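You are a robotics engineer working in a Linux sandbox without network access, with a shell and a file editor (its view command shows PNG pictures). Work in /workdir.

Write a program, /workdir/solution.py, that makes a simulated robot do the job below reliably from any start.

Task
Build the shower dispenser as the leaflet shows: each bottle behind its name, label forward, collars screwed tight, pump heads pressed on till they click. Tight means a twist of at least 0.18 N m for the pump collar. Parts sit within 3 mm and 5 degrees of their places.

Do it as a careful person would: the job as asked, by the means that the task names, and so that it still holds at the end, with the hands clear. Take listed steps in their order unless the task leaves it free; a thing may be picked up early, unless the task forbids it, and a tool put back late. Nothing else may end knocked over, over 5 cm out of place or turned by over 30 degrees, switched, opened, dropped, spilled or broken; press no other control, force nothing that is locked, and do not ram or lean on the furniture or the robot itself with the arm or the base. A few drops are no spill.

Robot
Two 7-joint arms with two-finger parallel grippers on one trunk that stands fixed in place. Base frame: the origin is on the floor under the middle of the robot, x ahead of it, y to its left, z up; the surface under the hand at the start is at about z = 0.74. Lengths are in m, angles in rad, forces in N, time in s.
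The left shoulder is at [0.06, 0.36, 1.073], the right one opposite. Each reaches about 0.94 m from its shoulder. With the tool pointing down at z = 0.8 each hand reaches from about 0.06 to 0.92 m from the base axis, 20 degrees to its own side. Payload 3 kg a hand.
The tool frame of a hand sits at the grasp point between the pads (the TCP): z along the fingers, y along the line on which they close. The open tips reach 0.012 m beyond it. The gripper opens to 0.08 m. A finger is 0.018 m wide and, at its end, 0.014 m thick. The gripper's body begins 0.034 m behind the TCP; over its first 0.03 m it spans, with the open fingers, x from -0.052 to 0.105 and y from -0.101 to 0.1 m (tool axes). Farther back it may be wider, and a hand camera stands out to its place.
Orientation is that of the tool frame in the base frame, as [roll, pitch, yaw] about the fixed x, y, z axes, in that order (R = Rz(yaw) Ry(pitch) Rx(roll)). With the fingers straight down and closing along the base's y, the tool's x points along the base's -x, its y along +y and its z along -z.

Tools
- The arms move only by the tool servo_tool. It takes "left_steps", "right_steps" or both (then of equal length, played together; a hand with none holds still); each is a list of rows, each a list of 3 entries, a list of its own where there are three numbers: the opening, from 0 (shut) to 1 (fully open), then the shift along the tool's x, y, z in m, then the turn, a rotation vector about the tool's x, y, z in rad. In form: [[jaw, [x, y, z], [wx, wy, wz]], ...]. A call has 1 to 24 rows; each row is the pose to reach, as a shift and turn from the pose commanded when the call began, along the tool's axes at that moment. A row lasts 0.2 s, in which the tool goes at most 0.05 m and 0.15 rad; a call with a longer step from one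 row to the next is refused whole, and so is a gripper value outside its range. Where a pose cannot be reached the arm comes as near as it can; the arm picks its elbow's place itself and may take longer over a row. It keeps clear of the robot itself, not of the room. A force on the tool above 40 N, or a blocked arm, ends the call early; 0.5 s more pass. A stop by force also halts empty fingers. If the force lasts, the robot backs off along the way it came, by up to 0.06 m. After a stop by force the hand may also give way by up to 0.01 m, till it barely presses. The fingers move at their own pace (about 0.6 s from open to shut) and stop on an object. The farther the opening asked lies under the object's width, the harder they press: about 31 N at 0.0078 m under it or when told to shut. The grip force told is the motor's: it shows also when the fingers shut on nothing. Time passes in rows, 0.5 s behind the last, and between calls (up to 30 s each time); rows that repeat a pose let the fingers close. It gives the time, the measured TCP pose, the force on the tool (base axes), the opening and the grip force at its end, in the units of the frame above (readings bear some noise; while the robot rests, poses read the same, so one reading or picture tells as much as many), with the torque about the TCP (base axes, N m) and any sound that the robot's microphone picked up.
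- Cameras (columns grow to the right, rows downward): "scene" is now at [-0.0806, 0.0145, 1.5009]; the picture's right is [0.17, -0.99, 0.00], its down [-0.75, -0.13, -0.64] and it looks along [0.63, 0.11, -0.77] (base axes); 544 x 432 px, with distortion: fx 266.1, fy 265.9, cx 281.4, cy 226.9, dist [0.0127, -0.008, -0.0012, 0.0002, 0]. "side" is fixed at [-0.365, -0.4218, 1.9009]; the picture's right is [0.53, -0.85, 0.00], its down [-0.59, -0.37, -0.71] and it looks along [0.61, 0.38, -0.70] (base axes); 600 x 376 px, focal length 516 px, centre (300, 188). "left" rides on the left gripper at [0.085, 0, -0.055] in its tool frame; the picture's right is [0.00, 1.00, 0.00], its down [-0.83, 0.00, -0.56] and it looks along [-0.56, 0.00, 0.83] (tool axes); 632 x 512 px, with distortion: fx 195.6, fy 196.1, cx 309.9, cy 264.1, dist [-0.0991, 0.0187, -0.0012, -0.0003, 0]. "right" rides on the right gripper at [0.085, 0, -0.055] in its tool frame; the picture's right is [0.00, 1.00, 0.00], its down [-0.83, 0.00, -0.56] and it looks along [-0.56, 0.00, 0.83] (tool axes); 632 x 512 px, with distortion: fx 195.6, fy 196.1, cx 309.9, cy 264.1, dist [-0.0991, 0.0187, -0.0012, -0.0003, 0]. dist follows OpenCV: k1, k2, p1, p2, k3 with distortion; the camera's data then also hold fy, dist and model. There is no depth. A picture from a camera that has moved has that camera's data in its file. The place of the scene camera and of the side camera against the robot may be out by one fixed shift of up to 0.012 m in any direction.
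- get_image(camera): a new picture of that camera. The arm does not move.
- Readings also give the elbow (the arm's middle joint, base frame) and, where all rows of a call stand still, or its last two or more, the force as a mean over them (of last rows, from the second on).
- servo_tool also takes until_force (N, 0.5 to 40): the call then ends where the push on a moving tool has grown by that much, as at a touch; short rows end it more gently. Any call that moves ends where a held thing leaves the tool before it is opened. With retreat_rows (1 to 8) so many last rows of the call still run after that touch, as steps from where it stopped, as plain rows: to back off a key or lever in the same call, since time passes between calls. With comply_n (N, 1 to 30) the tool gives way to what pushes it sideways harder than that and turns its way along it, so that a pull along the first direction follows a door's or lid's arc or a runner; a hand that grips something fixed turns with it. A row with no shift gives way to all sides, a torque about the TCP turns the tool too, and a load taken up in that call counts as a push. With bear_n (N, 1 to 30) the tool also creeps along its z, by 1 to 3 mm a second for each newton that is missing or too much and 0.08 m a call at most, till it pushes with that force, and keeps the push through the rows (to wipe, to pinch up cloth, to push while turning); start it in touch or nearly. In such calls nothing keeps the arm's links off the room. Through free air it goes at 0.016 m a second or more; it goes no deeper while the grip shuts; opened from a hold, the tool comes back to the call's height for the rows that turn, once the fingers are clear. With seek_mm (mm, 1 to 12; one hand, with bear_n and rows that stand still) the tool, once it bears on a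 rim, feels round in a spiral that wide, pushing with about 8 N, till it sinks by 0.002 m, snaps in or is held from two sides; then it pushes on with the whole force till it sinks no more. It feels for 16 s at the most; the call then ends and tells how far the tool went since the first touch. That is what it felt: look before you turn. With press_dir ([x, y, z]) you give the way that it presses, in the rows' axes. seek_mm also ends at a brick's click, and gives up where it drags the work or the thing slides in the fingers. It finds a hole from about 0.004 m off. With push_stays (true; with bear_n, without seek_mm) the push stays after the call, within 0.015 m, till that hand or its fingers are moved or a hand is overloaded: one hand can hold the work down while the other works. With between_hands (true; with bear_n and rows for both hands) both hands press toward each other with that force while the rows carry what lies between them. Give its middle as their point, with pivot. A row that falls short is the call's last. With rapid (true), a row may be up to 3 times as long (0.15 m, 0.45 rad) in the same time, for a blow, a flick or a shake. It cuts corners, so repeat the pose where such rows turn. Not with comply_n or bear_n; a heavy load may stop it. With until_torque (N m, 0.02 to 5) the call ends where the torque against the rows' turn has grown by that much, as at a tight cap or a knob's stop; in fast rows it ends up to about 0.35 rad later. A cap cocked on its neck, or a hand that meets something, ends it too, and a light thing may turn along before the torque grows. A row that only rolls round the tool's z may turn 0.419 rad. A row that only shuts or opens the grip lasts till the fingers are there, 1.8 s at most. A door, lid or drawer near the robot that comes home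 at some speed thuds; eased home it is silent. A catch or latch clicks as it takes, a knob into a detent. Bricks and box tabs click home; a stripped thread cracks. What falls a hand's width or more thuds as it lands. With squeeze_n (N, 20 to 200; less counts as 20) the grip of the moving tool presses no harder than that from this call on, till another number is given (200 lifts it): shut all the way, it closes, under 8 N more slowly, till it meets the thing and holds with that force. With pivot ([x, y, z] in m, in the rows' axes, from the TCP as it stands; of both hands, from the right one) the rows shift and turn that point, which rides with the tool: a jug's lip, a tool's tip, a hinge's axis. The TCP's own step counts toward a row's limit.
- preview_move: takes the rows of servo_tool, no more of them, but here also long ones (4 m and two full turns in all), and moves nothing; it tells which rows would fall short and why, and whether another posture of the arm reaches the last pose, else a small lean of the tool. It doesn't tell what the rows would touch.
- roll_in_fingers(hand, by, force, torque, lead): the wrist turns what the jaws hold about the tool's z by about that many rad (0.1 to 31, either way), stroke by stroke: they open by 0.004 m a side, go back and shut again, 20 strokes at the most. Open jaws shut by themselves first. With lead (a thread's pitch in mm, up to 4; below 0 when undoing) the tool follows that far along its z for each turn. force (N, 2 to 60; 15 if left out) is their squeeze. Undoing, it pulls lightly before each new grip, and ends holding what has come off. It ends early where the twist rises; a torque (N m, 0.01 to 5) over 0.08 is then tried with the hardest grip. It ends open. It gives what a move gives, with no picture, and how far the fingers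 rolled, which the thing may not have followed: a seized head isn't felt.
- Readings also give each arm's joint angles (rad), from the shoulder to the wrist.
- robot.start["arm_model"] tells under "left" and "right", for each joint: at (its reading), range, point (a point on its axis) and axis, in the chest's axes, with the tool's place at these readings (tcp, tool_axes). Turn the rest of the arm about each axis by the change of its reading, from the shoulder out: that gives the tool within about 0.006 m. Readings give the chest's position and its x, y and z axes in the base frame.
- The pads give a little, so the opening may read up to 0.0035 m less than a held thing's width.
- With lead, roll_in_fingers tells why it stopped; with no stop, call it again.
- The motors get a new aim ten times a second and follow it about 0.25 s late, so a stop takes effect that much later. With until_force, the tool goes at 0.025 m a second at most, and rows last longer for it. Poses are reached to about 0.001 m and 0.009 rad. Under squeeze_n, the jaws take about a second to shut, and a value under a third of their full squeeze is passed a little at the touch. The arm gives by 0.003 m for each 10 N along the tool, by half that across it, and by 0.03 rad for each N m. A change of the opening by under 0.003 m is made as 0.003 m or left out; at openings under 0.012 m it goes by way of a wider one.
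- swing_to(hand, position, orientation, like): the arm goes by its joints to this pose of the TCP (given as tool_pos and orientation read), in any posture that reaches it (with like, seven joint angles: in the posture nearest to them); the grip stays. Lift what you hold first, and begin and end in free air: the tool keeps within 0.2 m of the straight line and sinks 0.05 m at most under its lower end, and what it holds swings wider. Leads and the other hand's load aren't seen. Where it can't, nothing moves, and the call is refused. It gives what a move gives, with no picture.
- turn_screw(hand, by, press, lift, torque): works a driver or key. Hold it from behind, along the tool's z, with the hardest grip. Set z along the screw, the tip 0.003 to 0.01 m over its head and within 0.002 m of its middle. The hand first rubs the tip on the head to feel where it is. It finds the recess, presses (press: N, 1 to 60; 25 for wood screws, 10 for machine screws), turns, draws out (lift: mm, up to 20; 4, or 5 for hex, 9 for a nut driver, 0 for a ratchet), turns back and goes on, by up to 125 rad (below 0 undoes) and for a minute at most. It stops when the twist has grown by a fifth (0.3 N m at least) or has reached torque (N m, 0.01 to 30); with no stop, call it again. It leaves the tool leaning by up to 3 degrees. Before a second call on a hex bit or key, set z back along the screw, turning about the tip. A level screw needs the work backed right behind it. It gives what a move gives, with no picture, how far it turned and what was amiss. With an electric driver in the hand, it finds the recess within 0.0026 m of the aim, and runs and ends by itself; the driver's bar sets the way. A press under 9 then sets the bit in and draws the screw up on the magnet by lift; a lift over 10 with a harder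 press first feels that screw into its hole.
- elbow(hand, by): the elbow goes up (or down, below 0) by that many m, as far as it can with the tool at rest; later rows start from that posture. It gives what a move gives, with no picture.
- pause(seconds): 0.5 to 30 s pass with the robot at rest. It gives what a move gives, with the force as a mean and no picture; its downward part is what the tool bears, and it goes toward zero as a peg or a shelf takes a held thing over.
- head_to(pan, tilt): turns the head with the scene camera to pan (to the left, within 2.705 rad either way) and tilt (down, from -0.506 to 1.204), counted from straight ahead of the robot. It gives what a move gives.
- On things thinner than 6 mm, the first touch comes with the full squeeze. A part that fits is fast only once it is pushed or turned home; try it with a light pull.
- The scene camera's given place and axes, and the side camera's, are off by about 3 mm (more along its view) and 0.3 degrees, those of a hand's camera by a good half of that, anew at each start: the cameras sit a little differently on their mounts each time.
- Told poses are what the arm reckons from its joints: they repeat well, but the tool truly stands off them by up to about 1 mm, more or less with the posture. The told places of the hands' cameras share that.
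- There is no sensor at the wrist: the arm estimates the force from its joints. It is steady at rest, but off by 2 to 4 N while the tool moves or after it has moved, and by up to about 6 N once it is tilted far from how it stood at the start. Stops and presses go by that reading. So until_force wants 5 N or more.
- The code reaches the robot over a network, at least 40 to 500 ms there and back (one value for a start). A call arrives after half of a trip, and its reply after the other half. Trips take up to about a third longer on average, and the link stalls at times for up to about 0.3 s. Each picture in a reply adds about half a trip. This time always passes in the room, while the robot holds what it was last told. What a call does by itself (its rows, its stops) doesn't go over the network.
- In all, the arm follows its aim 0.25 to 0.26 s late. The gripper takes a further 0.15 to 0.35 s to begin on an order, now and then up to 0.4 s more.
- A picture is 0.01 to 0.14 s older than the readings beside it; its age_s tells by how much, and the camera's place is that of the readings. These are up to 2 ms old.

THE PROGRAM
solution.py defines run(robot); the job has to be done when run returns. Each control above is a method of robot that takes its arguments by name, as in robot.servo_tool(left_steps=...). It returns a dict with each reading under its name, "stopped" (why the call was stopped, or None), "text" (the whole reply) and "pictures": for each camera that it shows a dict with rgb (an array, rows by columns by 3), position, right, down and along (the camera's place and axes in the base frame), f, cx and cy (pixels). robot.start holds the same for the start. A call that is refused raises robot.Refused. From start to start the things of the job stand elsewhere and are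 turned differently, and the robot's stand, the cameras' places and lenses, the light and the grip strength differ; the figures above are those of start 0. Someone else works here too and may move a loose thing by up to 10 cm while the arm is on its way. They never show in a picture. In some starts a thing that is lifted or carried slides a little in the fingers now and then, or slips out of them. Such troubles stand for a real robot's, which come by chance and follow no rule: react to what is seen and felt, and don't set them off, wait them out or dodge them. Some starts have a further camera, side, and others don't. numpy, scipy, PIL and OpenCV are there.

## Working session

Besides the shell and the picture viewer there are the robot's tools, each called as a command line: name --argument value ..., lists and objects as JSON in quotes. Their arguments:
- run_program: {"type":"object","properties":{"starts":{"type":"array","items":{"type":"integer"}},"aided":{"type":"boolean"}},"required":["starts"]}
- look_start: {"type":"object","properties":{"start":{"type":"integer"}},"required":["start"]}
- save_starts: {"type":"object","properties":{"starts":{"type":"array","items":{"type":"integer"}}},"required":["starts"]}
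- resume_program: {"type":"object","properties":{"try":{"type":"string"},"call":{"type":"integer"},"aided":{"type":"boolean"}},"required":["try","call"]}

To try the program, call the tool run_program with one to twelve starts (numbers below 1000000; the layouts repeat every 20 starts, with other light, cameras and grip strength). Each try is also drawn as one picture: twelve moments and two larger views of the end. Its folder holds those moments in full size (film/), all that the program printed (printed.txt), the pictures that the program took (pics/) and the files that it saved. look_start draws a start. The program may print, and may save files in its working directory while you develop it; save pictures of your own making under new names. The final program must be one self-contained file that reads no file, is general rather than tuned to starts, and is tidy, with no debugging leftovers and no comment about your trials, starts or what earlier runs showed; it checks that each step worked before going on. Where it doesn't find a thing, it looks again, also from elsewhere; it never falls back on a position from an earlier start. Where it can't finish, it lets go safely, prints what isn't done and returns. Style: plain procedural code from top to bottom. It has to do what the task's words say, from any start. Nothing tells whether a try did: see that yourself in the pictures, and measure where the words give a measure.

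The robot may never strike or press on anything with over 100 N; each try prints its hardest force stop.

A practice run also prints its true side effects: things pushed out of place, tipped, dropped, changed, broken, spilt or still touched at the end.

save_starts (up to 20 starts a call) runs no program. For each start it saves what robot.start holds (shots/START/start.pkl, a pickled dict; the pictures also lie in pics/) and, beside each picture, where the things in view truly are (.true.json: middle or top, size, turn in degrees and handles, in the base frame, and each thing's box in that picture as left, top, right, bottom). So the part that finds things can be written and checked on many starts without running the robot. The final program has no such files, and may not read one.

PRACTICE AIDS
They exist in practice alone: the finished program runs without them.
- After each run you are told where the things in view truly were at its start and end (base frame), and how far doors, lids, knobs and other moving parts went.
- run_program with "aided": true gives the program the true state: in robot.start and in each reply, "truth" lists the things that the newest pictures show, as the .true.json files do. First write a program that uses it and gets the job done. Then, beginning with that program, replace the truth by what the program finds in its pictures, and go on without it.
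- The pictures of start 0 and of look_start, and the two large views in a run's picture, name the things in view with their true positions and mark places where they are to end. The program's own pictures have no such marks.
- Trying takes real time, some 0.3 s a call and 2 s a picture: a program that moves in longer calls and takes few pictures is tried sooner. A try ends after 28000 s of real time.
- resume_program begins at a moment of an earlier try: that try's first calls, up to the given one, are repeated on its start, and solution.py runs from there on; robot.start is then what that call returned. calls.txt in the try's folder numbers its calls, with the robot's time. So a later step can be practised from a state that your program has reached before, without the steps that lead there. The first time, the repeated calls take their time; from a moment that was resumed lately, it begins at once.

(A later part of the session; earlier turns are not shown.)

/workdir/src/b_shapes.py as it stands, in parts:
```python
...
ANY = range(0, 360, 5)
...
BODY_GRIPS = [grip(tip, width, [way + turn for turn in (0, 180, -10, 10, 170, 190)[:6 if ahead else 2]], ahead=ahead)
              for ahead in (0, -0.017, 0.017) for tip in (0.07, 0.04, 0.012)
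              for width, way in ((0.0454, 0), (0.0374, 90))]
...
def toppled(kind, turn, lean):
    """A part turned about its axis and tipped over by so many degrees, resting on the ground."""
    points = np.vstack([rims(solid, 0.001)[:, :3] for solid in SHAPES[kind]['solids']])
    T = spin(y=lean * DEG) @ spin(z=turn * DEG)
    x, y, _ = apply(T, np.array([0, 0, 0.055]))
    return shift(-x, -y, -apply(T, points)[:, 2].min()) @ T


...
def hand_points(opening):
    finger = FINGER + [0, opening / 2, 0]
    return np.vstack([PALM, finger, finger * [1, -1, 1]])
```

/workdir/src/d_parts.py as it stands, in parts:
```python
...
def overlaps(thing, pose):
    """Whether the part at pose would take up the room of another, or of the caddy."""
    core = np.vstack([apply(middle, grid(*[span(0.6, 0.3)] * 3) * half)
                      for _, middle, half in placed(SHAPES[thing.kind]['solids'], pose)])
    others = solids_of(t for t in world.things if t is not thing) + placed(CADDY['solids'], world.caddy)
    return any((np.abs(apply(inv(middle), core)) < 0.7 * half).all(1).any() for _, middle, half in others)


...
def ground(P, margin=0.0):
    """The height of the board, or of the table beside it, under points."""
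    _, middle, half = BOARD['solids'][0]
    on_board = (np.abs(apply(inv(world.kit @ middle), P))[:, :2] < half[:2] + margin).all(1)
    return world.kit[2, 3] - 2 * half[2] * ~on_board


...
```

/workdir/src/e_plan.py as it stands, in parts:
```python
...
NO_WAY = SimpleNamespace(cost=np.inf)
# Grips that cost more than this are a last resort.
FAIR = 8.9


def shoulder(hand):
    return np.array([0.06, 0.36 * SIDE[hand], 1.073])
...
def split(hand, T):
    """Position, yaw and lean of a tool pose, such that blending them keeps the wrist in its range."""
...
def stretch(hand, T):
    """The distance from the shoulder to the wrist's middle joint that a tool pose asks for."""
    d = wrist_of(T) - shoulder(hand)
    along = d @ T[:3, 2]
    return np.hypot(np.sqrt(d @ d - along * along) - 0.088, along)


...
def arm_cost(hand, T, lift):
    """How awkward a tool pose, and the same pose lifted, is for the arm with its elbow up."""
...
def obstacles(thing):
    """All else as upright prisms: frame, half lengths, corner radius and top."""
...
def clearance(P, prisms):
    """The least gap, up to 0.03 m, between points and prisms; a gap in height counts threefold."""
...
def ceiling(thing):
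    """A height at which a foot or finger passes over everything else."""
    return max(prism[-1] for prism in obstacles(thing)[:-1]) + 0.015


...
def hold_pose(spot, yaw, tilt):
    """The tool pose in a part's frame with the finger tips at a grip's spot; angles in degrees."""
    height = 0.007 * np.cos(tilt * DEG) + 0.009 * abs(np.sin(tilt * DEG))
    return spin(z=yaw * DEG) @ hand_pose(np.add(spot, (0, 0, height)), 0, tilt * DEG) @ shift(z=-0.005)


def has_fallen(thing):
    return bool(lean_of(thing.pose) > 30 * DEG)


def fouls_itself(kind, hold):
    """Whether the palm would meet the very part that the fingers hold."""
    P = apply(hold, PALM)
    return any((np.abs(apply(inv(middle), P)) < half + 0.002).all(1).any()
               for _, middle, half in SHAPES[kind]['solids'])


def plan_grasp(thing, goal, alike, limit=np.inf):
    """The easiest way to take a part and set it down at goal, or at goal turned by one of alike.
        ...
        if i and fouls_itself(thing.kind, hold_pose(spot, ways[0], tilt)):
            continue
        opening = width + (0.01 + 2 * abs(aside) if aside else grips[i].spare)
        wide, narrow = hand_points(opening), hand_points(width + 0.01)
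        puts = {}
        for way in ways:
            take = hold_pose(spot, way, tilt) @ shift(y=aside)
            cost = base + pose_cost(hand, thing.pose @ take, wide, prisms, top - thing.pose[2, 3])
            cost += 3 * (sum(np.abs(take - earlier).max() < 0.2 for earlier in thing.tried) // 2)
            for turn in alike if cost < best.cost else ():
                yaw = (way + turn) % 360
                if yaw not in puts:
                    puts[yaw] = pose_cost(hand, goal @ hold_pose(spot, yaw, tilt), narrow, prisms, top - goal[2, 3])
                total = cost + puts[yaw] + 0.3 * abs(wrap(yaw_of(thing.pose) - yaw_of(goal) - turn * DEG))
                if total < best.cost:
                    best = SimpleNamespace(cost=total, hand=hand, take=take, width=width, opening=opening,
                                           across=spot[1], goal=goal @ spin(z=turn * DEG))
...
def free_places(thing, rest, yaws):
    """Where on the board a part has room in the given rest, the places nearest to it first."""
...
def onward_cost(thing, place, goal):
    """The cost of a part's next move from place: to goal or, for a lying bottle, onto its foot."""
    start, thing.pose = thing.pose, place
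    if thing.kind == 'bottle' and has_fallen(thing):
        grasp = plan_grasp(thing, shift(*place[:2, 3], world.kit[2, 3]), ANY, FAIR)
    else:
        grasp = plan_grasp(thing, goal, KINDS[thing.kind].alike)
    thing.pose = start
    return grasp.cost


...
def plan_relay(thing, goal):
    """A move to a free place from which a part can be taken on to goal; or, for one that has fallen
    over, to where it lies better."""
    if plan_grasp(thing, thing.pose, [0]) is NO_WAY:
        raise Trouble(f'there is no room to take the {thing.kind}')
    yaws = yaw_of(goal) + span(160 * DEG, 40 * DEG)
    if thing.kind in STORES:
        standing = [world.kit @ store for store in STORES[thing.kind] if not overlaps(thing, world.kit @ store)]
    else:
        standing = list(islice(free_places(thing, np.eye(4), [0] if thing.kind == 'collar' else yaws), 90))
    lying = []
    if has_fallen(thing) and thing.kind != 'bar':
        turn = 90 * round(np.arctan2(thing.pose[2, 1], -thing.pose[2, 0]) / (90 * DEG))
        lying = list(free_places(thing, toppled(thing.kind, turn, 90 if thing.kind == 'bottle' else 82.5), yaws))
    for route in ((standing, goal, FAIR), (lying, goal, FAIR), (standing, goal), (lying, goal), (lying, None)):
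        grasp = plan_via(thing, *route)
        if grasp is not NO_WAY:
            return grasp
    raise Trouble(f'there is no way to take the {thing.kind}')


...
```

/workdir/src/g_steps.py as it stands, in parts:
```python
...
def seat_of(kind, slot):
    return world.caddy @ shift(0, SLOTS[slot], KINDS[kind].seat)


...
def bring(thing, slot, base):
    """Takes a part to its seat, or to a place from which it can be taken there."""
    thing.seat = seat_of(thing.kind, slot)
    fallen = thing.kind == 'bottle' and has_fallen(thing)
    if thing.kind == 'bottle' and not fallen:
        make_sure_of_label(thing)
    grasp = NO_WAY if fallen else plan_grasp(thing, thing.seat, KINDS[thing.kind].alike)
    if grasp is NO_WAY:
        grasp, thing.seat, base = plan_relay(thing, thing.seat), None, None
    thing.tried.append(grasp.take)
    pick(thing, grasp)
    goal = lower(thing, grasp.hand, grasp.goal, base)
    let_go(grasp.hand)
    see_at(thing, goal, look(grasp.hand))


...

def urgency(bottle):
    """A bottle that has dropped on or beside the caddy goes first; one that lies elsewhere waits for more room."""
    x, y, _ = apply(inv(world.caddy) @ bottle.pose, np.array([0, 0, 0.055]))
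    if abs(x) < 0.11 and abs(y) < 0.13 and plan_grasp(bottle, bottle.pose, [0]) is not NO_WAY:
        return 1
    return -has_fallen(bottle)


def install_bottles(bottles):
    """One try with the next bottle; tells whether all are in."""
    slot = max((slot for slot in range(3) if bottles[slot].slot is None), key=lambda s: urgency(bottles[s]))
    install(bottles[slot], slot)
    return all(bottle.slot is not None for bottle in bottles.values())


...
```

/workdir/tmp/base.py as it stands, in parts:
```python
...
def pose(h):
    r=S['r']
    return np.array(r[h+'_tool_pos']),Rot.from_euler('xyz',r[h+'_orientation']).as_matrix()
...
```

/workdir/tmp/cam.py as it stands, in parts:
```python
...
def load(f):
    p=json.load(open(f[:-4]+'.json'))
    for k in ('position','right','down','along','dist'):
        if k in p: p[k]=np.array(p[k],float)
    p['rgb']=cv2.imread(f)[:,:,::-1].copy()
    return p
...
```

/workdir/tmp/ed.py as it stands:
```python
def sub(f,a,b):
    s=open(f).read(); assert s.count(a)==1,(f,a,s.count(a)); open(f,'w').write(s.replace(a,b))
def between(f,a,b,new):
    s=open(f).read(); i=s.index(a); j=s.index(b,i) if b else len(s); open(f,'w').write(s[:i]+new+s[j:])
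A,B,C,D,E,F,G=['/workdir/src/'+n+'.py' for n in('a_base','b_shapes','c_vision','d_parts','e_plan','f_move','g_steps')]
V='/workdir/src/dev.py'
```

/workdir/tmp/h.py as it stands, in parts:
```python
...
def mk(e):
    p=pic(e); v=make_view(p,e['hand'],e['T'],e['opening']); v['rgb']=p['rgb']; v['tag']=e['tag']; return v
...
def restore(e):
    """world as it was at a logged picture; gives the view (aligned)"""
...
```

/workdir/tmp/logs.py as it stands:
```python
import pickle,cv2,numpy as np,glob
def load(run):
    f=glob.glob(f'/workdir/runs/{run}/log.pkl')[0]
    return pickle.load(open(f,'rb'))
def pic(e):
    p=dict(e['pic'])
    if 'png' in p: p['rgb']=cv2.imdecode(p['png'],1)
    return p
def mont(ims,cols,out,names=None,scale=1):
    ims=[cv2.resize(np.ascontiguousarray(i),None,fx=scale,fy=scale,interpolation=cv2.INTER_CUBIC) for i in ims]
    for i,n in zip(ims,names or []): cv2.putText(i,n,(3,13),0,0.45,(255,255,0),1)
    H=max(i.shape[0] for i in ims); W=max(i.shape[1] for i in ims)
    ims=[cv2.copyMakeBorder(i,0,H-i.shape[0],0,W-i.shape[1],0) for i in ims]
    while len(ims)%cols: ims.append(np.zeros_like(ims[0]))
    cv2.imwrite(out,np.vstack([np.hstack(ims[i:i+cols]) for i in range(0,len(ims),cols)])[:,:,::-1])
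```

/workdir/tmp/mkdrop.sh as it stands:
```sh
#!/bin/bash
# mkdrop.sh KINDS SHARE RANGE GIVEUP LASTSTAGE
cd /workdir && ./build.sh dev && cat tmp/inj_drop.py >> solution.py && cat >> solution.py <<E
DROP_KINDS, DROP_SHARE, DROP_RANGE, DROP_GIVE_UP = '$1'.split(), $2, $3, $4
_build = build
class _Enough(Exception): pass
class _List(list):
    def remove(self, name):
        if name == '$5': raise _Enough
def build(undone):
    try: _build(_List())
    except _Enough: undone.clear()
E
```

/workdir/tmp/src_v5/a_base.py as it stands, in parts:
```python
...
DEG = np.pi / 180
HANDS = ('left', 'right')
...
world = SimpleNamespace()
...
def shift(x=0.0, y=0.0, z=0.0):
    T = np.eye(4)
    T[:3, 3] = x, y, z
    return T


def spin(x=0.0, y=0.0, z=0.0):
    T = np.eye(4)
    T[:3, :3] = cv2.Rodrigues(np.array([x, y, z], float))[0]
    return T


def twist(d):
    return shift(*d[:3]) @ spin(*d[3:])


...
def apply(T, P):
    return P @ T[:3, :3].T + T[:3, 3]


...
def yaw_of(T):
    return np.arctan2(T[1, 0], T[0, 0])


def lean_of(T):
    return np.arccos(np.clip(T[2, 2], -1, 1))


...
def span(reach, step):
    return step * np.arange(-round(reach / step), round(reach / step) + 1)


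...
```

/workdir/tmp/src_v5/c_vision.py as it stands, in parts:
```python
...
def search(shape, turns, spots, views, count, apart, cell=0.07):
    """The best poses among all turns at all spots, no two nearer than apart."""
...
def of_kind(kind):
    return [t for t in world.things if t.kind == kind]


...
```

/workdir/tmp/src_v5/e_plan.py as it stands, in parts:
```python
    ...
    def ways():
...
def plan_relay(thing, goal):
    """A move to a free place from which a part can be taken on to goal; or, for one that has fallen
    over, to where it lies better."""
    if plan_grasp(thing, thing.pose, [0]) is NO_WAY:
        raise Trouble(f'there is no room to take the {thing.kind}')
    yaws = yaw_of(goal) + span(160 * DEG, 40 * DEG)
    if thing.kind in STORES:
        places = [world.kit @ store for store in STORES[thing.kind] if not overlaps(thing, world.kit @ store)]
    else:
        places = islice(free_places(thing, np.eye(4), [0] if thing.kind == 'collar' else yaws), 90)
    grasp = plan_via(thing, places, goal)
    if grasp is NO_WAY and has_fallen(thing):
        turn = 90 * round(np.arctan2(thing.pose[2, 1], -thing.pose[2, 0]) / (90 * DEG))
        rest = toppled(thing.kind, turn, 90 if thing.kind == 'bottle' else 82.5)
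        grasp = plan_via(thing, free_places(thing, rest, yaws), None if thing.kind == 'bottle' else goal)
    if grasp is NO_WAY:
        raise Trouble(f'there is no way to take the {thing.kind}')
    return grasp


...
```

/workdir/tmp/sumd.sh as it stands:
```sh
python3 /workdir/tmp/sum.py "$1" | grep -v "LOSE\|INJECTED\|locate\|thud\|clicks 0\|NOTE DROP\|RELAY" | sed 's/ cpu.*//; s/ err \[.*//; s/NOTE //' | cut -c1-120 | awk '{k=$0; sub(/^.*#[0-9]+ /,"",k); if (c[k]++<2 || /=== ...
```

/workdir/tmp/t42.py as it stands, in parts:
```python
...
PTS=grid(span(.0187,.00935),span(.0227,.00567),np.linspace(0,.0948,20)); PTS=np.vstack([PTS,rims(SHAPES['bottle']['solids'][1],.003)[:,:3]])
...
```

```bash
cd /workdir; sh tmp/sumd.sh '042_*'; grep -n "pick \|TROUBLE\|picked\|NOTE round\|RELAY" runs/042_start329/log.txt | cut -c1-110 | sed -n 1,60p
```

```text
===== 042_start324 445 #247  END
  [bottle 1] 120 #64  round bottle (47.8 163.9 22.8 y-1 l89.7)
  [bottle 2] 146 #75  TROUBLE stopped in row 5 (left hand): the held thing left the tool; the commanded pose is now the 
  [bottle 2] 160 #84  round bottle (-51.7 256.6 17.3 y-105 l89.1)
  [bottle 1] 231 #115  NOT YET bottle (-59.3 199.4 0.4 y-0 l0.0)
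  [bottle 2] 312 #165  NOT YET bottle (-147.0 163.7 18.2 y-155 l89.5)
  [bottle 2] 368 #193  NOT YET bottle (-60.4 152.7 0.2 y38 l0.2)
===== 042_start325 359 #175  END
  [bottle 0] 113 #46  round bottle (167.5 163.3 12.0 y162 l87.7)
  [bottle 1] 160 #67  round bottle (79.7 62.7 26.5 y47 l88.7)
  [bottle 2] 227 #88  round bottle (-23.7 176.7 0.1 y-1 l0.1)
  [bottle 0] 272 #115  TROUBLE there is no room to take the bottle
  [bottle 0] 280 #120  TROUBLE there is no room to take the bottle
===== 042_start326 341 #214  END
  [bottle 0] 95 #43  round bottle (8.3 -41.2 29.9 y-12 l0.2)
  [bar 1] 225 #135  round bar (-99.9 -1.7 4.6 y1 l13.1)
  [bar 1] 267 #163  NOT YET bar (-140.8 -0.2 7.8 y0 l0.1)
  [bar 1] 284 #174  TROUBLE stopped in row 6 (right hand): the held thing left the tool; the commanded pose is now the m
  [bar 1] 296 #183  round bar (-140.2 -0.1 8.6 y-0 l0.2)
===== 042_start329 985 #447  END
  [bottle 0] 104 #46  round bottle (60.0 42.0 21.0 y86 l88.7)
  [bottle 2] 165 #79  TROUBLE stopped in row 3 (left hand): the held thing left the tool; the commanded pose is now the 
  [bottle 2] 177 #87  round bottle (-51.7 207.1 18.2 y81 l89.2)
  [bottle 0] 242 #113  NOT YET bottle (-13.2 164.8 23.5 y129 l90.2)
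  [bottle 0] 289 #137  NOT YET bottle (-11.1 164.0 23.2 y130 l90.1)
  [bottle 0] 329 #155  held change [-1.1  1.5 -1. ] [ 0.4  0.4 -1.1]
  [bottle 0] 341 #164  NOT YET bottle (-11.8 166.1 22.5 y130 l89.8)
  [bottle 0] 390 #188  NOT YET bottle (-12.0 163.7 22.5 y130 l90.0)
  [bottle 0] 446 #213  NOT YET bottle (-11.9 164.8 22.7 y130 l89.7)
  [bottle 0] 477 #223  TROUBLE stopped in row 8 (left hand): the held thing left the tool; the commanded pose is now the
  [bottle 0] 492 #232  round bottle (22.0 194.8 21.2 y121 l89.3)
  [bottle 0] 541 #249  held change [-0.3  1.   1.7] [ 0.8  0.1 -1.9]
  [bottle 0] 554 #258  NOT YET bottle (-12.5 165.1 24.8 y130 l91.8)
  [bottle 0] 605 #283  NOT YET bottle (-11.7 163.0 22.2 y130 l89.6)
  [bottle 0] 656 #307  NOT YET bottle (-11.5 163.5 22.3 y131 l89.9)
  [bottle 0] 697 #323  held change [ 1.3 -0.4 -0.8] [-0.6 -0.7 -2.1]
  [bottle 0] 709 #332  NOT YET bottle (-12.0 164.7 23.0 y130 l89.9)
  [bottle 0] 763 #357  NOT YET bottle (-13.0 165.2 21.6 y130 l89.3)
  [bottle 0] 820 #382  NOT YET bottle (-13.0 165.0 24.8 y130 l91.2)
  [bottle 0] 872 #406  NOT YET bottle (-11.9 164.1 25.0 y130 l91.4)
  [bottle 0] 908 #415  TROUBLE the bottle is not between the fingers
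  [bottle 0] 953 #432  TROUBLE stopped in row 6 (left hand): the held thing left the tool; the commanded pose is now the
  [bottle 0] 966 #441  round bottle (61.7 176.0 22.1 y-94 l90.1)
  [bottle 0] 979 #444  TROUBLE stopped in row 6 (left hand): the held thing left the tool; the commanded pose is now the
===== 042_start331 383 #217  END
  [bottle 0] 88 #37  TROUBLE stopped in row 10 (left hand): the held thing left the tool; the commanded pose is now the 
  [bottle 0] 102 #45  round bottle (44.9 269.1 0.1 y-64 l0.1)
  [bottle 1] 177 #90  round bottle (14.2 57.5 29.9 y-8 l0.2)
  [bar 1] 289 #161  round bar (-100.6 1.2 4.6 y177 l14.3)
  [bar 1] 337 #189  NOT YET bar (-140.4 -0.5 7.9 y180 l0.1)
===== 042_start333 607 #374  END
  [bottle 0] 88 #44  round bottle (63.5 59.8 17.6 y-110 l89.2)
  [bottle 0] 148 #61  held change [ 1.4 -0.6  1.8] [ 0.2 -0.4  4.3]
  [bottle 0] 161 #73  NOT YET bottle (-115.9 254.6 20.5 y92 l91.6)
  [bottle 2] 214 #114  round bottle (14.7 197.4 18.1 y88 l89.3)
  [bottle 0] 267 #140  NOT YET bottle (-158.8 195.8 19.1 y-37 l90.1)
  [bottle 0] 300 #160  held change [-2.1  0.1 -0.1] [ 0.1  0.7 -0.1]
  [bottle 0] 312 #172  NOT YET bottle (30.1 300.0 -0.1 y1 l0.3)
  [bottle 2] 388 #219  NOT YET bottle (-114.8 146.3 18.3 y86 l89.4)
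  [bottle 2] 428 #248  NOT YET bottle (-150.0 199.2 0.2 y81 l0.0)
  [bar 1] 496 #296  round bar (-71.2 1.6 -0.2 y-1 l0.3)
  [bar 1] 523 #314  held change [ 1.6 -0.2  0.4] [-0.4  0.  -0.1]
  [bar 1] 533 #323  NOT YET bar (-139.9 -0.0 7.6 y0 l0.3)
  [bar 1] 551 #334  TROUBLE stopped in row 6 (right hand): the held thing left the tool; the commanded pose is now the m
  [bar 1] 564 #343  round bar (-140.6 0.1 7.6 y0 l0.3)
  [bar 1] 600 #371  INSTALLED bar (0.5 0.8 102.0 y0 l0.4)
23:  74 #28  pick left cost 1.7 tilt 0 yaw -45 open 50 (0.0 -68.0 7.0 y-0 l0.0)
25:  86 #35  picked open 25.1 42.2
28:  92 #38  TROUBLE INJECTED drop
31: 104 #46  NOTE round bottle (60.0 42.0 21.0 y86 l88.7) cpu 7 [('shampoo bottle', array([-40., 250.,  59.]),
34: 117 #49  pick left cost 0.1 tilt 0 yaw -60 open 50 (0.1 0.0 7.0 y0 l0.0)
36: 129 #56  picked open 26.0 42.5
45: 149 #70  pick left cost 0.1 tilt 0 yaw -55 open 50 (0.1 68.0 7.0 y0 l0.0)
47: 161 #77  picked open 25.8 42.2
50: 165 #79  TROUBLE stopped in row 3 (left hand): the held thing left the tool; the commanded pose is now the
53: 177 #87  NOTE round bottle (-51.7 207.1 18.2 y81 l89.2) cpu 7 [('shampoo bottle', array([-109.,  211.,   2
56: 190 #90  RELAY (-12.1 164.6 22.7 y130 l90.0)
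57: 190 #90  pick left cost 11.1 tilt 85 yaw -90 open 61 (-12.1 164.6 22.7 y130 l90.0)
59: 220 #98  picked open 38.0 42.1
66: 242 #113  RELAY (-12.1 164.6 22.7 y130 l90.0)
67: 242 #113  pick left cost 9.4 tilt 90 yaw -90 open 50 (-12.1 164.6 22.7 y130 l90.0)
69: 270 #122  picked open 24.9 41.9
76: 289 #137  RELAY (-12.1 164.6 22.7 y130 l90.0)
77: 289 #137  pick left cost 11.1 tilt 75 yaw -80 open 50 (-12.1 164.6 22.7 y130 l90.0)
79: 318 #146  picked open 24.7 41.6
87: 341 #164  RELAY (-12.1 164.6 22.7 y130 l90.0)
88: 341 #164  pick left cost 11.3 tilt 75 yaw -95 open 50 (-12.1 164.6 22.7 y130 l90.0)
90: 371 #173  picked open 24.9 42.2
97: 390 #188  RELAY (-12.1 164.6 22.7 y130 l90.0)
98: 390 #188  pick left cost 11.4 tilt 90 yaw 100 open 50 (-12.1 164.6 22.7 y130 l90.0)
100: 426 #198  picked open 24.3 42.2
107: 446 #213  RELAY (-12.1 164.6 22.7 y130 l90.0)
108: 446 #213  pick left cost 11.4 tilt 90 yaw 100 open 50 (-12.1 164.6 22.7 y130 l90.0)
110: 475 #222  picked open 24.3 41.6
112: 477 #223  TROUBLE stopped in row 8 (left hand): the held thing left the tool; the commanded pose is now t
115: 492 #232  NOTE round bottle (22.0 194.8 21.2 y121 l89.3) cpu 7 [('shampoo bottle', array([-109.,  211.,  
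118: 504 #235  RELAY (-12.1 164.6 22.7 y130 l90.0)
119: 504 #235  pick left cost 12.0 tilt 100 yaw 90 open 61 (-12.1 164.6 22.7 y130 l90.0)
121: 534 #243  picked open 38.2 42.8
128: 554 #258  RELAY (-12.1 164.6 22.7 y130 l90.0)
129: 554 #258  pick left cost 12.1 tilt 70 yaw -80 open 50 (-12.1 164.6 22.7 y130 l90.0)
131: 586 #268  picked open 24.7 42.0
138: 605 #283  RELAY (-12.1 164.6 22.7 y130 l90.0)
139: 605 #283  pick left cost 12.0 tilt 70 yaw -95 open 50 (-12.1 164.6 22.7 y130 l90.0)
141: 636 #292  picked open 24.9 42.4
148: 656 #307  RELAY (-12.1 164.6 22.7 y130 l90.0)
149: 656 #307  pick left cost 12.4 tilt 90 yaw -90 open 50 (-12.1 164.6 22.7 y130 l90.0)
151: 690 #317  picked open 24.9 41.6
158: 709 #332  RELAY (-12.1 164.6 22.7 y130 l90.0)
159: 709 #332  pick left cost 13.2 tilt 60 yaw -95 open 50 (-12.1 164.6 22.7 y130 l90.0)
161: 743 #342  picked open 25.1 42.5
168: 763 #357  RELAY (-12.1 164.6 22.7 y130 l90.0)
169: 763 #357  pick left cost 13.6 tilt 105 yaw -90 open 61 (-12.1 164.6 22.7 y130 l90.0)
171: 800 #367  picked open 38.0 41.7
178: 820 #382  RELAY (-12.1 164.6 22.7 y130 l90.0)
179: 820 #382  pick left cost 13.5 tilt 105 yaw -90 open 61 (-12.1 164.6 22.7 y130 l90.0)
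181: 853 #391  picked open 38.0 41.7
188: 872 #406  RELAY (-12.1 164.6 22.7 y130 l90.0)
189: 872 #406  pick left cost 13.5 tilt 105 yaw 90 open 61 (-12.1 164.6 22.7 y130 l90.0)
191: 908 #415  TROUBLE the bottle is not between the fingers
194: 915 #420  RELAY (75.0 100.0 0.0 y0 l0.0)
195: 915 #420  pick left cost 11.3 tilt 45 yaw -105 open 50 (75.0 100.0 0.0 y0 l0.0)
197: 948 #430  picked open 24.5 41.9
200: 953 #432  TROUBLE stopped in row 6 (left hand): the held thing left the tool; the commanded pose is now t
203: 966 #441  NOTE round bottle (61.7 176.0 22.1 y-94 l90.1) cpu 7 [('shampoo bottle', array([-109.,  211.,  
205: 979 #444  TROUBLE stopped in row 6 (left hand): the held thing left the tool; the commanded pose is now t
```

```bash
cd /workdir/tmp; cat t42.py; cat > t44.py <<'E'
from h import *
import h
def rel(T):
    R = inv(world.kit) @ T
    return '(%.0f %.0f %.0f y%.0f l%.0f)' % (*(R[:3, 3] * 1000), yaw_of(R) / DEG, lean_of(R) / DEG)
L=load('042_start329'); e=[e for e in L if 'pic' in e and e['n']>113][0]; v=restore(e)
th=[t for t in of_kind('bottle') if has_fallen(t)]; print([rel(t.pose) for t in th])
th=min(th,key=lambda t:t.hue); goal=seat_of('bottle',0)
yaws = yaw_of(goal) + span(160 * DEG, 40 * DEG)
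S=list(free_places(th,np.eye(4),yaws)); print(len(S),sorted({rel(p)[:9] for p in S[:90]}))
print('in place',onward_cost(th,th.pose,goal))
for p in S[::9]:
    g=plan_grasp(th,p,ANY,FAIR); print(rel(p),g.cost, g is not NO_WAY and (rel(g.goal), round(onward_cost(th,g.goal,goal),1)))
ims=[v['rgb'][::-1,::-1]]
L=load('042_start325'); E=[e for e in L if 'pic' in e and 60<e['n']<68]
ims+=[mk(e)['rgb'][::-1,::-1] for e in E]
mont(ims,3,'/workdir/tmp/m.png')
E
python3 t44.py
```

```text
from t12 import *
N=int(sys.argv[1]); rng=np.random.default_rng(int(sys.argv[2]))
only=eval(sys.argv[3]) if len(sys.argv)>3 else None
def seat(t,slot): t.pose=world.kit@shift(0,SLOTS[slot],KINDS[t.kind].seat); t.slot=slot
PTS=grid(span(.0187,.00935),span(.0227,.00567),np.linspace(0,.0948,20)); PTS=np.vstack([PTS,rims(SHAPES['bottle']['solids'][1],.003)[:,:3]])
bad=0
for i in range(N):
    s=i%20; layout(s); B=[[t for t in world.things if n in t.name][0] for n in('gel','cond','sham')]
    k=rng.integers(3); t=B[k]
    for j in range(k): seat(B[j],j)
    f=0 if rng.uniform()<.5 else rng.uniform()
    p=t.pose[:3,3]*(1-f)+f*seat_of('bottle',k)[:3,3]
    for _ in range(3000):
        a,r=rng.uniform(0,6.28),rng.uniform(.03,.1)
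        pose=shift(p[0]+r*np.cos(a),p[1]+r*np.sin(a),.752)@spin(z=a+rng.normal(0,.7))@toppled('bottle',90*rng.integers(4),90)
        if ground(apply(pose,np.array([[0,0,.05]])),-.005)[0]>.75 and clearance(apply(pose,PTS),obstacles(t))>0.0005: break
    else: continue
    if only and i not in only: continue
    t.pose=pose; R=inv(world.kit)@pose; out=[]; t0=time.time()
    try:
        for _ in range(8):
            left=[j for j in range(3) if B[j].slot is None]
            if not left: break
            j=max(left,key=lambda j:urgency(B[j])); u=B[j]; goal=seat_of('bottle',j)
            g=NO_WAY if has_fallen(u) else plan_grasp(u,goal,[0])
            if g is NO_WAY: g=plan_relay(u,goal); out.append('R'+desc(u,g)); u.pose=g.goal
            else: out.append(desc(u,g)); seat(u,j)
        else: raise Trouble('loop')
    except Trouble as e: bad+=1; out.append('BAD '+str(e))
    print(i,'kit',world.kit[:2,3],'k',k,'f%.1f'%f,(apply(R,np.array([0,0,.055]))*1000).round(),'neck',round(np.arctan2(R[1,2],R[0,2])/DEG),*out,'%.0fs'%(time.time()-t0),flush=True)
print('bad',bad)
['(-52 207 18 y81 l89)', '(-13 165 24 y129 l90)']
115 ['(-105 300', '(-15 250 ', '(-15 300 ', '(-60 300 ', '(30 200 0', '(30 250 0', '(30 300 0', '(75 100 0', '(75 150 0', '(75 200 0', '(75 250 0', '(75 300 0', '(75 50 -0']
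in place 8.824453757470833
(30 200 0 y-160 l0) 14.325372436100754 ('(30 200 0 y-95 l0)', np.float64(1.8))
(-15 250 0 y-160 l0) inf False
(75 150 0 y120 l0) inf False
(75 200 0 y120 l0) inf False
(30 250 0 y120 l0) inf False
(75 250 0 y80 l0) inf False
(-15 300 0 y80 l0) inf False
(30 300 0 y80 l0) inf False
(-60 300 0 y80 l0) inf False
(75 300 0 y40 l0) inf False
(-105 300 0 y40 l0) inf False
(-150 300 0 y0 l0) inf False
(-150 -200 -0 y-80 l0) 7.333901538823735 ('(-150 -200 -0 y-65 l0)', np.float64(0.5))
```

View /workdir/tmp/m.png

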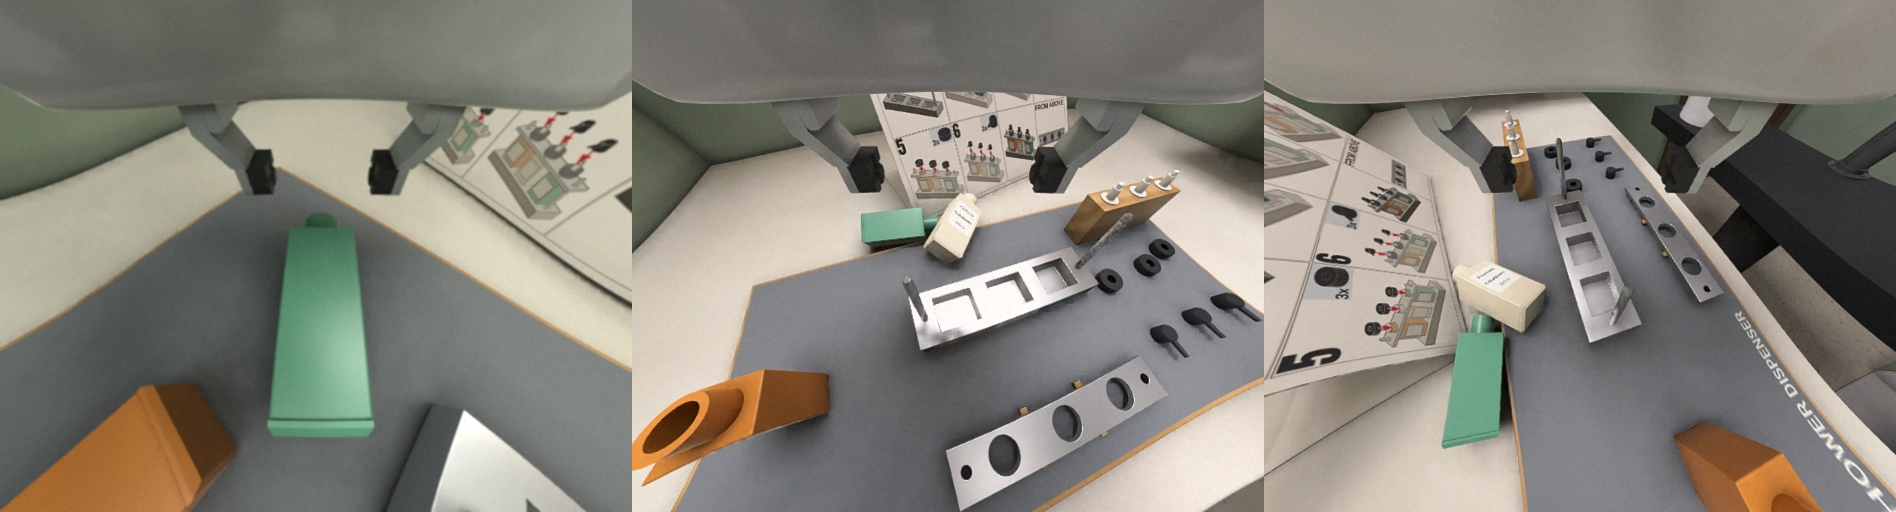

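```bash
cd /workdir/tmp && python3 - <<'E'
from ed import *
sub(E,"""        grasp = plan_grasp(thing, shift(*place[:2, 3], world.kit[2, 3]), ANY, FAIR)
""","""        foot = next(free_places(thing, np.eye(4), [yaw_of(goal)]), None)
        grasp = NO_WAY if foot is None else plan_grasp(thing, foot, RELAY_TURNS, FAIR)
""")
sub(E,"""FAIR = 8.9
""","""FAIR = 8.9
# The turns, in degrees from that at its goal, with which a part may be set down on its way.
RELAY_TURNS = range(-160, 161, 40)
""")
sub(E,"    yaws = yaw_of(goal) + span(160 * DEG, 40 * DEG)\n","    yaws = yaw_of(goal) + np.array(RELAY_TURNS) * DEG\n")
sub(E,"np.abs(take - earlier).max() < 0.2 for earlier in thing.tried","np.abs(take - earlier.take).max() < 0.2 for earlier in thing.tried")
sub(E,"""        lying = list(free_places(thing, toppled(thing.kind, turn, 90 if thing.kind == 'bottle' else 82.5), yaws))
""","""        rest = toppled(thing.kind, turn, 90 if thing.kind == 'bottle' else 82.5)
        lying = [place for place in free_places(thing, rest, yaws)
                 if all(np.abs(place - earlier.goal).max() > 0.06 for earlier in thing.tried)]
""")
sub(G,"thing.tried.append(grasp.take)","thing.tried.append(grasp)")
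between(G,"def urgency(bottle):","def install_bottles",'''def urgency(bottle):
    """A bottle that has dropped on or beside the caddy goes first; one that lies elsewhere waits for more room.
    One that gives trouble again and again lets the others have their turn."""
    x, y, _ = apply(inv(world.caddy) @ bottle.pose, np.array([0, 0, 0.055]))
    if plan_grasp(bottle, bottle.pose, [0]) is NO_WAY:
        return -np.inf
    return (1 if abs(x) < 0.11 and abs(y) < 0.13 else -has_fallen(bottle)) - len(bottle.tried) // 4


''')
E
cat > slips.py <<'E'
import glob,re,collections
tot=collections.Counter(); 
for f in sorted(glob.glob('/workdir/runs/*/log.txt')):
    kind=None; pn=None; ev=[]; n=0
    for l in open(f):
        m=re.search(r'#(\d+) ',l)
        if not m: continue
        c=int(m.group(1))
        if '== install' in l: kind=l.split('install ')[1].split()[0]
        if ' pick ' in l: tilt=(re.search(r'tilt (\d+)',l) or [0,'?'])[1]
        if 'picked' in l: pn=c; tot[kind]+=1; n+=1
        if 'TROUBLE' in l and ('left the' in l or 'not seen in the f' in l) and pn: ev.append('%s/p%d/+%d/r%s/t%s'%(kind,n,c-pn,(re.search(r'row (\d+)',l) or [0,'?'])[1],tilt)); pn=None
    if ev: print(f.split('/')[-2],n,*ev)
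print(tot)
E
python3 slips.py; grep -c "left the tool" ../runs/03[56]*/calls.txt; head -5 ../runs/036_start1002/calls.txt
```

```text
014_start1 14 bottle/p2/+1/r6/t0
018_start41 8 bottle/p1/+2/r3/t0
018_start42 1 bottle/p1/+2/r5/t10
022_start72 8 bottle/p4/+1/r10/t90 bottle/p5/+2/r9/t90
023_start90 14 bottle/p2/+1/r5/t0 bottle/p3/+1/r5/t0 bottle/p4/+1/r8/t0
023_start91 14 bottle/p2/+1/r5/t0
027_start95 14 head/p13/+1/r7/t0
035_start101 14 bar/p4/+1/r5/t0
038_start323 9 bottle/p1/+1/r5/t5 bottle/p5/+1/r8/t0
038_start324 4 bottle/p1/+2/r4/t15
038_start326 5 bottle/p2/+1/r6/t0
039_start330 1 bottle/p1/+1/r5/t0
041_start328 10 bar/p8/+1/r9/t0 bar/p9/+7/r6/t10
042_start324 9 bottle/p3/+1/r5/t0
042_start326 8 bar/p7/+1/r6/t0
042_start329 17 bottle/p3/+2/r3/t0 bottle/p9/+1/r8/t90 bottle/p17/+2/r6/t45
042_start331 8 bottle/p1/+1/r10/t0
042_start333 14 bar/p13/+1/r6/t0
Counter({'bottle': 346, 'head': 130, 'pump': 123, 'collar': 123, 'bar': 80, None: 6})
../runs/035_start101/calls.txt:0
../runs/035_start111/calls.txt:0
../runs/035_start208/calls.txt:0
../runs/035_start213/calls.txt:0
../runs/035_start227/calls.txt:0
../runs/035_start233/calls.txt:0
../runs/035_start261/calls.txt:0
../runs/035_start265/calls.txt:0
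../runs/035_start279/calls.txt:0
../runs/035_start283/calls.txt:0
../runs/035_start308/calls.txt:0
../runs/035_start310/calls.txt:0
../runs/036_start1000/calls.txt:0
../runs/036_start1001/calls.txt:0
../runs/036_start1002/calls.txt:0
../runs/036_start1003/calls.txt:0
../runs/036_start1004/calls.txt:0
../runs/036_start1005/calls.txt:0
../runs/036_start1006/calls.txt:0
../runs/036_start1007/calls.txt:0
../runs/036_start1008/calls.txt:0
../runs/036_start1009/calls.txt:0
1 1.4 s pause
2 1.6 s get_image
3 3.3 s pause
4 3.6 s get_image
5 6.7 s servo_tool
```

```bash
cd /workdir/tmp && python3 - <<'E'
s=open('t42.py').read()
s=s.replace("""    t.pose=pose; R=""","""    t.pose=pose
    if os.environ.get('TWO') and k<2:
        u=B[k+1]; p=u.pose[:3,3]; r2=np.random.default_rng(i)
        for _ in range(3000):
            a,r=r2.uniform(0,6.28),r2.uniform(.03,.1)
            q=shift(p[0]+r*np.cos(a),p[1]+r*np.sin(a),.752)@spin(z=a+r2.normal(0,.7))@toppled('bottle',90*r2.integers(4),90)
            if ground(apply(q,np.array([[0,0,.05]])),-.005)[0]>.75 and clearance(apply(q,PTS),obstacles(u))>0.0005: u.pose=q; break
    R=""")
s=s.replace("u.pose=g.goal\n","u.pose=g.goal@twist(np.random.default_rng(len(out)).normal(0,1,6)*[.0005,.0005,.0005,.005,.005,.005]); u.tried.append(g)\n").replace("range(8)","range(12)")
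s=s.replace("*out,'%.0fs'","*(out if 'BAD' in out[-1] or only else ['relays %d'%sum(o[0]=='R' for o in out)]),'%.0fs'")
open('t42.py','w').write(s)
E
(timeout 570 python3 t42.py 40 11 > o1.txt 2>&1 & TWO=1 timeout 570 python3 t42.py 40 12 > o2.txt 2>&1; wait); for f in o1.txt o2.txt; do wc -l $f; grep -o "relays [0-9]*" $f | sort | uniq -c; grep -v relays $f | cut -c1-330; done
```

```text
23 o1.txt
      2 relays 1
     20 relays 2
2 kit [0.76 0.05] k 0 f0.7 [ 70. -13.  19.] neck -79 l1t5 l0 BAD there is no room to take the bottle 2s
16 o2.txt
      5 relays 1
      3 relays 3
      8 relays 4
```

```bash
cd /workdir/tmp && cat > t45.py <<'E'
import sys; sys.argv=['',3,11,'[2]']
exec(open('t42.py').read())
for b in B[1:]: b.pose=None
prisms=obstacles(t); top=ceiling(t)
for hand in HANDS:
  for g in BODY_GRIPS[6::2]:
    for tilt in (-90,90):
        T=t.pose@hold_pose(g.spot,g.ways[0],tilt)
        if T[2,2]>0: T=t.pose@hold_pose(g.spot,g.ways[1],tilt)
        P=apply(T,hand_points(g.width+g.spare))
        print(hand,g.spot,tilt,'arm %.1f stretch %.3f gap %.4f foul %d'%(arm_cost(hand,T,top-t.pose[2,3]),stretch(hand,T),clearance(P,prisms),fouls_itself('bottle',hold_pose(g.spot,g.ways[0],tilt))))
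E
python3 t45.py
```

```text
2 kit [0.76 0.05] k 0 f0.7 [ 70. -13.  19.] neck -79 l1t5 l0 BAD there is no room to take the bottle 2s
bad 1
left (-0.017, 0.0, 0.07) -90 arm inf stretch 0.764 gap 0.0000 foul 0
left (-0.017, 0.0, 0.07) 90 arm inf stretch 0.768 gap 0.0000 foul 0
left (-0.017, 0.0, 0.04) -90 arm inf stretch 0.747 gap 0.0000 foul 0
left (-0.017, 0.0, 0.04) 90 arm inf stretch 0.751 gap 0.0000 foul 0
left (-0.017, 0.0, 0.012) -90 arm inf stretch 0.732 gap 0.0000 foul 0
left (-0.017, 0.0, 0.012) 90 arm inf stretch 0.736 gap 0.0000 foul 0
left (0.017, 0.0, 0.07) -90 arm inf stretch 0.768 gap 0.0000 foul 0
left (0.017, 0.0, 0.07) 90 arm inf stretch 0.764 gap 0.0000 foul 0
left (0.017, 0.0, 0.04) -90 arm inf stretch 0.751 gap 0.0000 foul 0
left (0.017, 0.0, 0.04) 90 arm inf stretch 0.747 gap 0.0000 foul 0
left (0.017, 0.0, 0.012) -90 arm inf stretch 0.736 gap 0.0000 foul 0
left (0.017, 0.0, 0.012) 90 arm inf stretch 0.732 gap 0.0000 foul 0
right (-0.017, 0.0, 0.07) -90 arm inf stretch 0.775 gap 0.0000 foul 0
right (-0.017, 0.0, 0.07) 90 arm inf stretch 0.779 gap 0.0000 foul 0
right (-0.017, 0.0, 0.04) -90 arm inf stretch 0.783 gap 0.0000 foul 0
right (-0.017, 0.0, 0.04) 90 arm inf stretch 0.787 gap 0.0000 foul 0
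right (-0.017, 0.0, 0.012) -90 arm inf stretch 0.792 gap 0.0000 foul 0
right (-0.017, 0.0, 0.012) 90 arm inf stretch 0.795 gap 0.0000 foul 0
right (0.017, 0.0, 0.07) -90 arm inf stretch 0.779 gap 0.0000 foul 0
right (0.017, 0.0, 0.07) 90 arm inf stretch 0.775 gap 0.0000 foul 0
right (0.017, 0.0, 0.04) -90 arm inf stretch 0.787 gap 0.0000 foul 0
right (0.017, 0.0, 0.04) 90 arm inf stretch 0.783 gap 0.0000 foul 0
right (0.017, 0.0, 0.012) -90 arm inf stretch 0.795 gap 0.0000 foul 0
right (0.017, 0.0, 0.012) 90 arm inf stretch 0.792 gap 0.0000 foul 0
```

```bash
cd /workdir/tmp && timeout 570 python3 t12.py > o1.txt 2>&1; grep -c . o1.txt; grep -i "none\|inf\|error\|BAD" o1.txt | head; head -3 o1.txt | cut -c1-250; cd ..; tmp/mkdrop.sh 'bottle bar' 0.4 '(0.1, 0.8)' 1 'locking bar'
```

```text
20
0 [0.56 0.1 ] l1 l0 l0 r2 | r0 r0 r1 | r3t5/r125 r3/r200 r2/r125 | r2/r r3/r r4/r 9s
1 [0.61 0.15] l0 l0 l0 r2 | r2t10 r1 r2 | r4t5/l120 r4t5/r200 r4/r120 | r3t10/l r3/r r4/r 17s
2 [0.76 0.05] l2t10 l1t5 l0 l3 | r3t25 r2t15 r2t10 | r4t20/l120 r6t10/l200 r2t10/r120 | r4t25/l r3t15/l r2t5/r 25s
1798 solution.py
```

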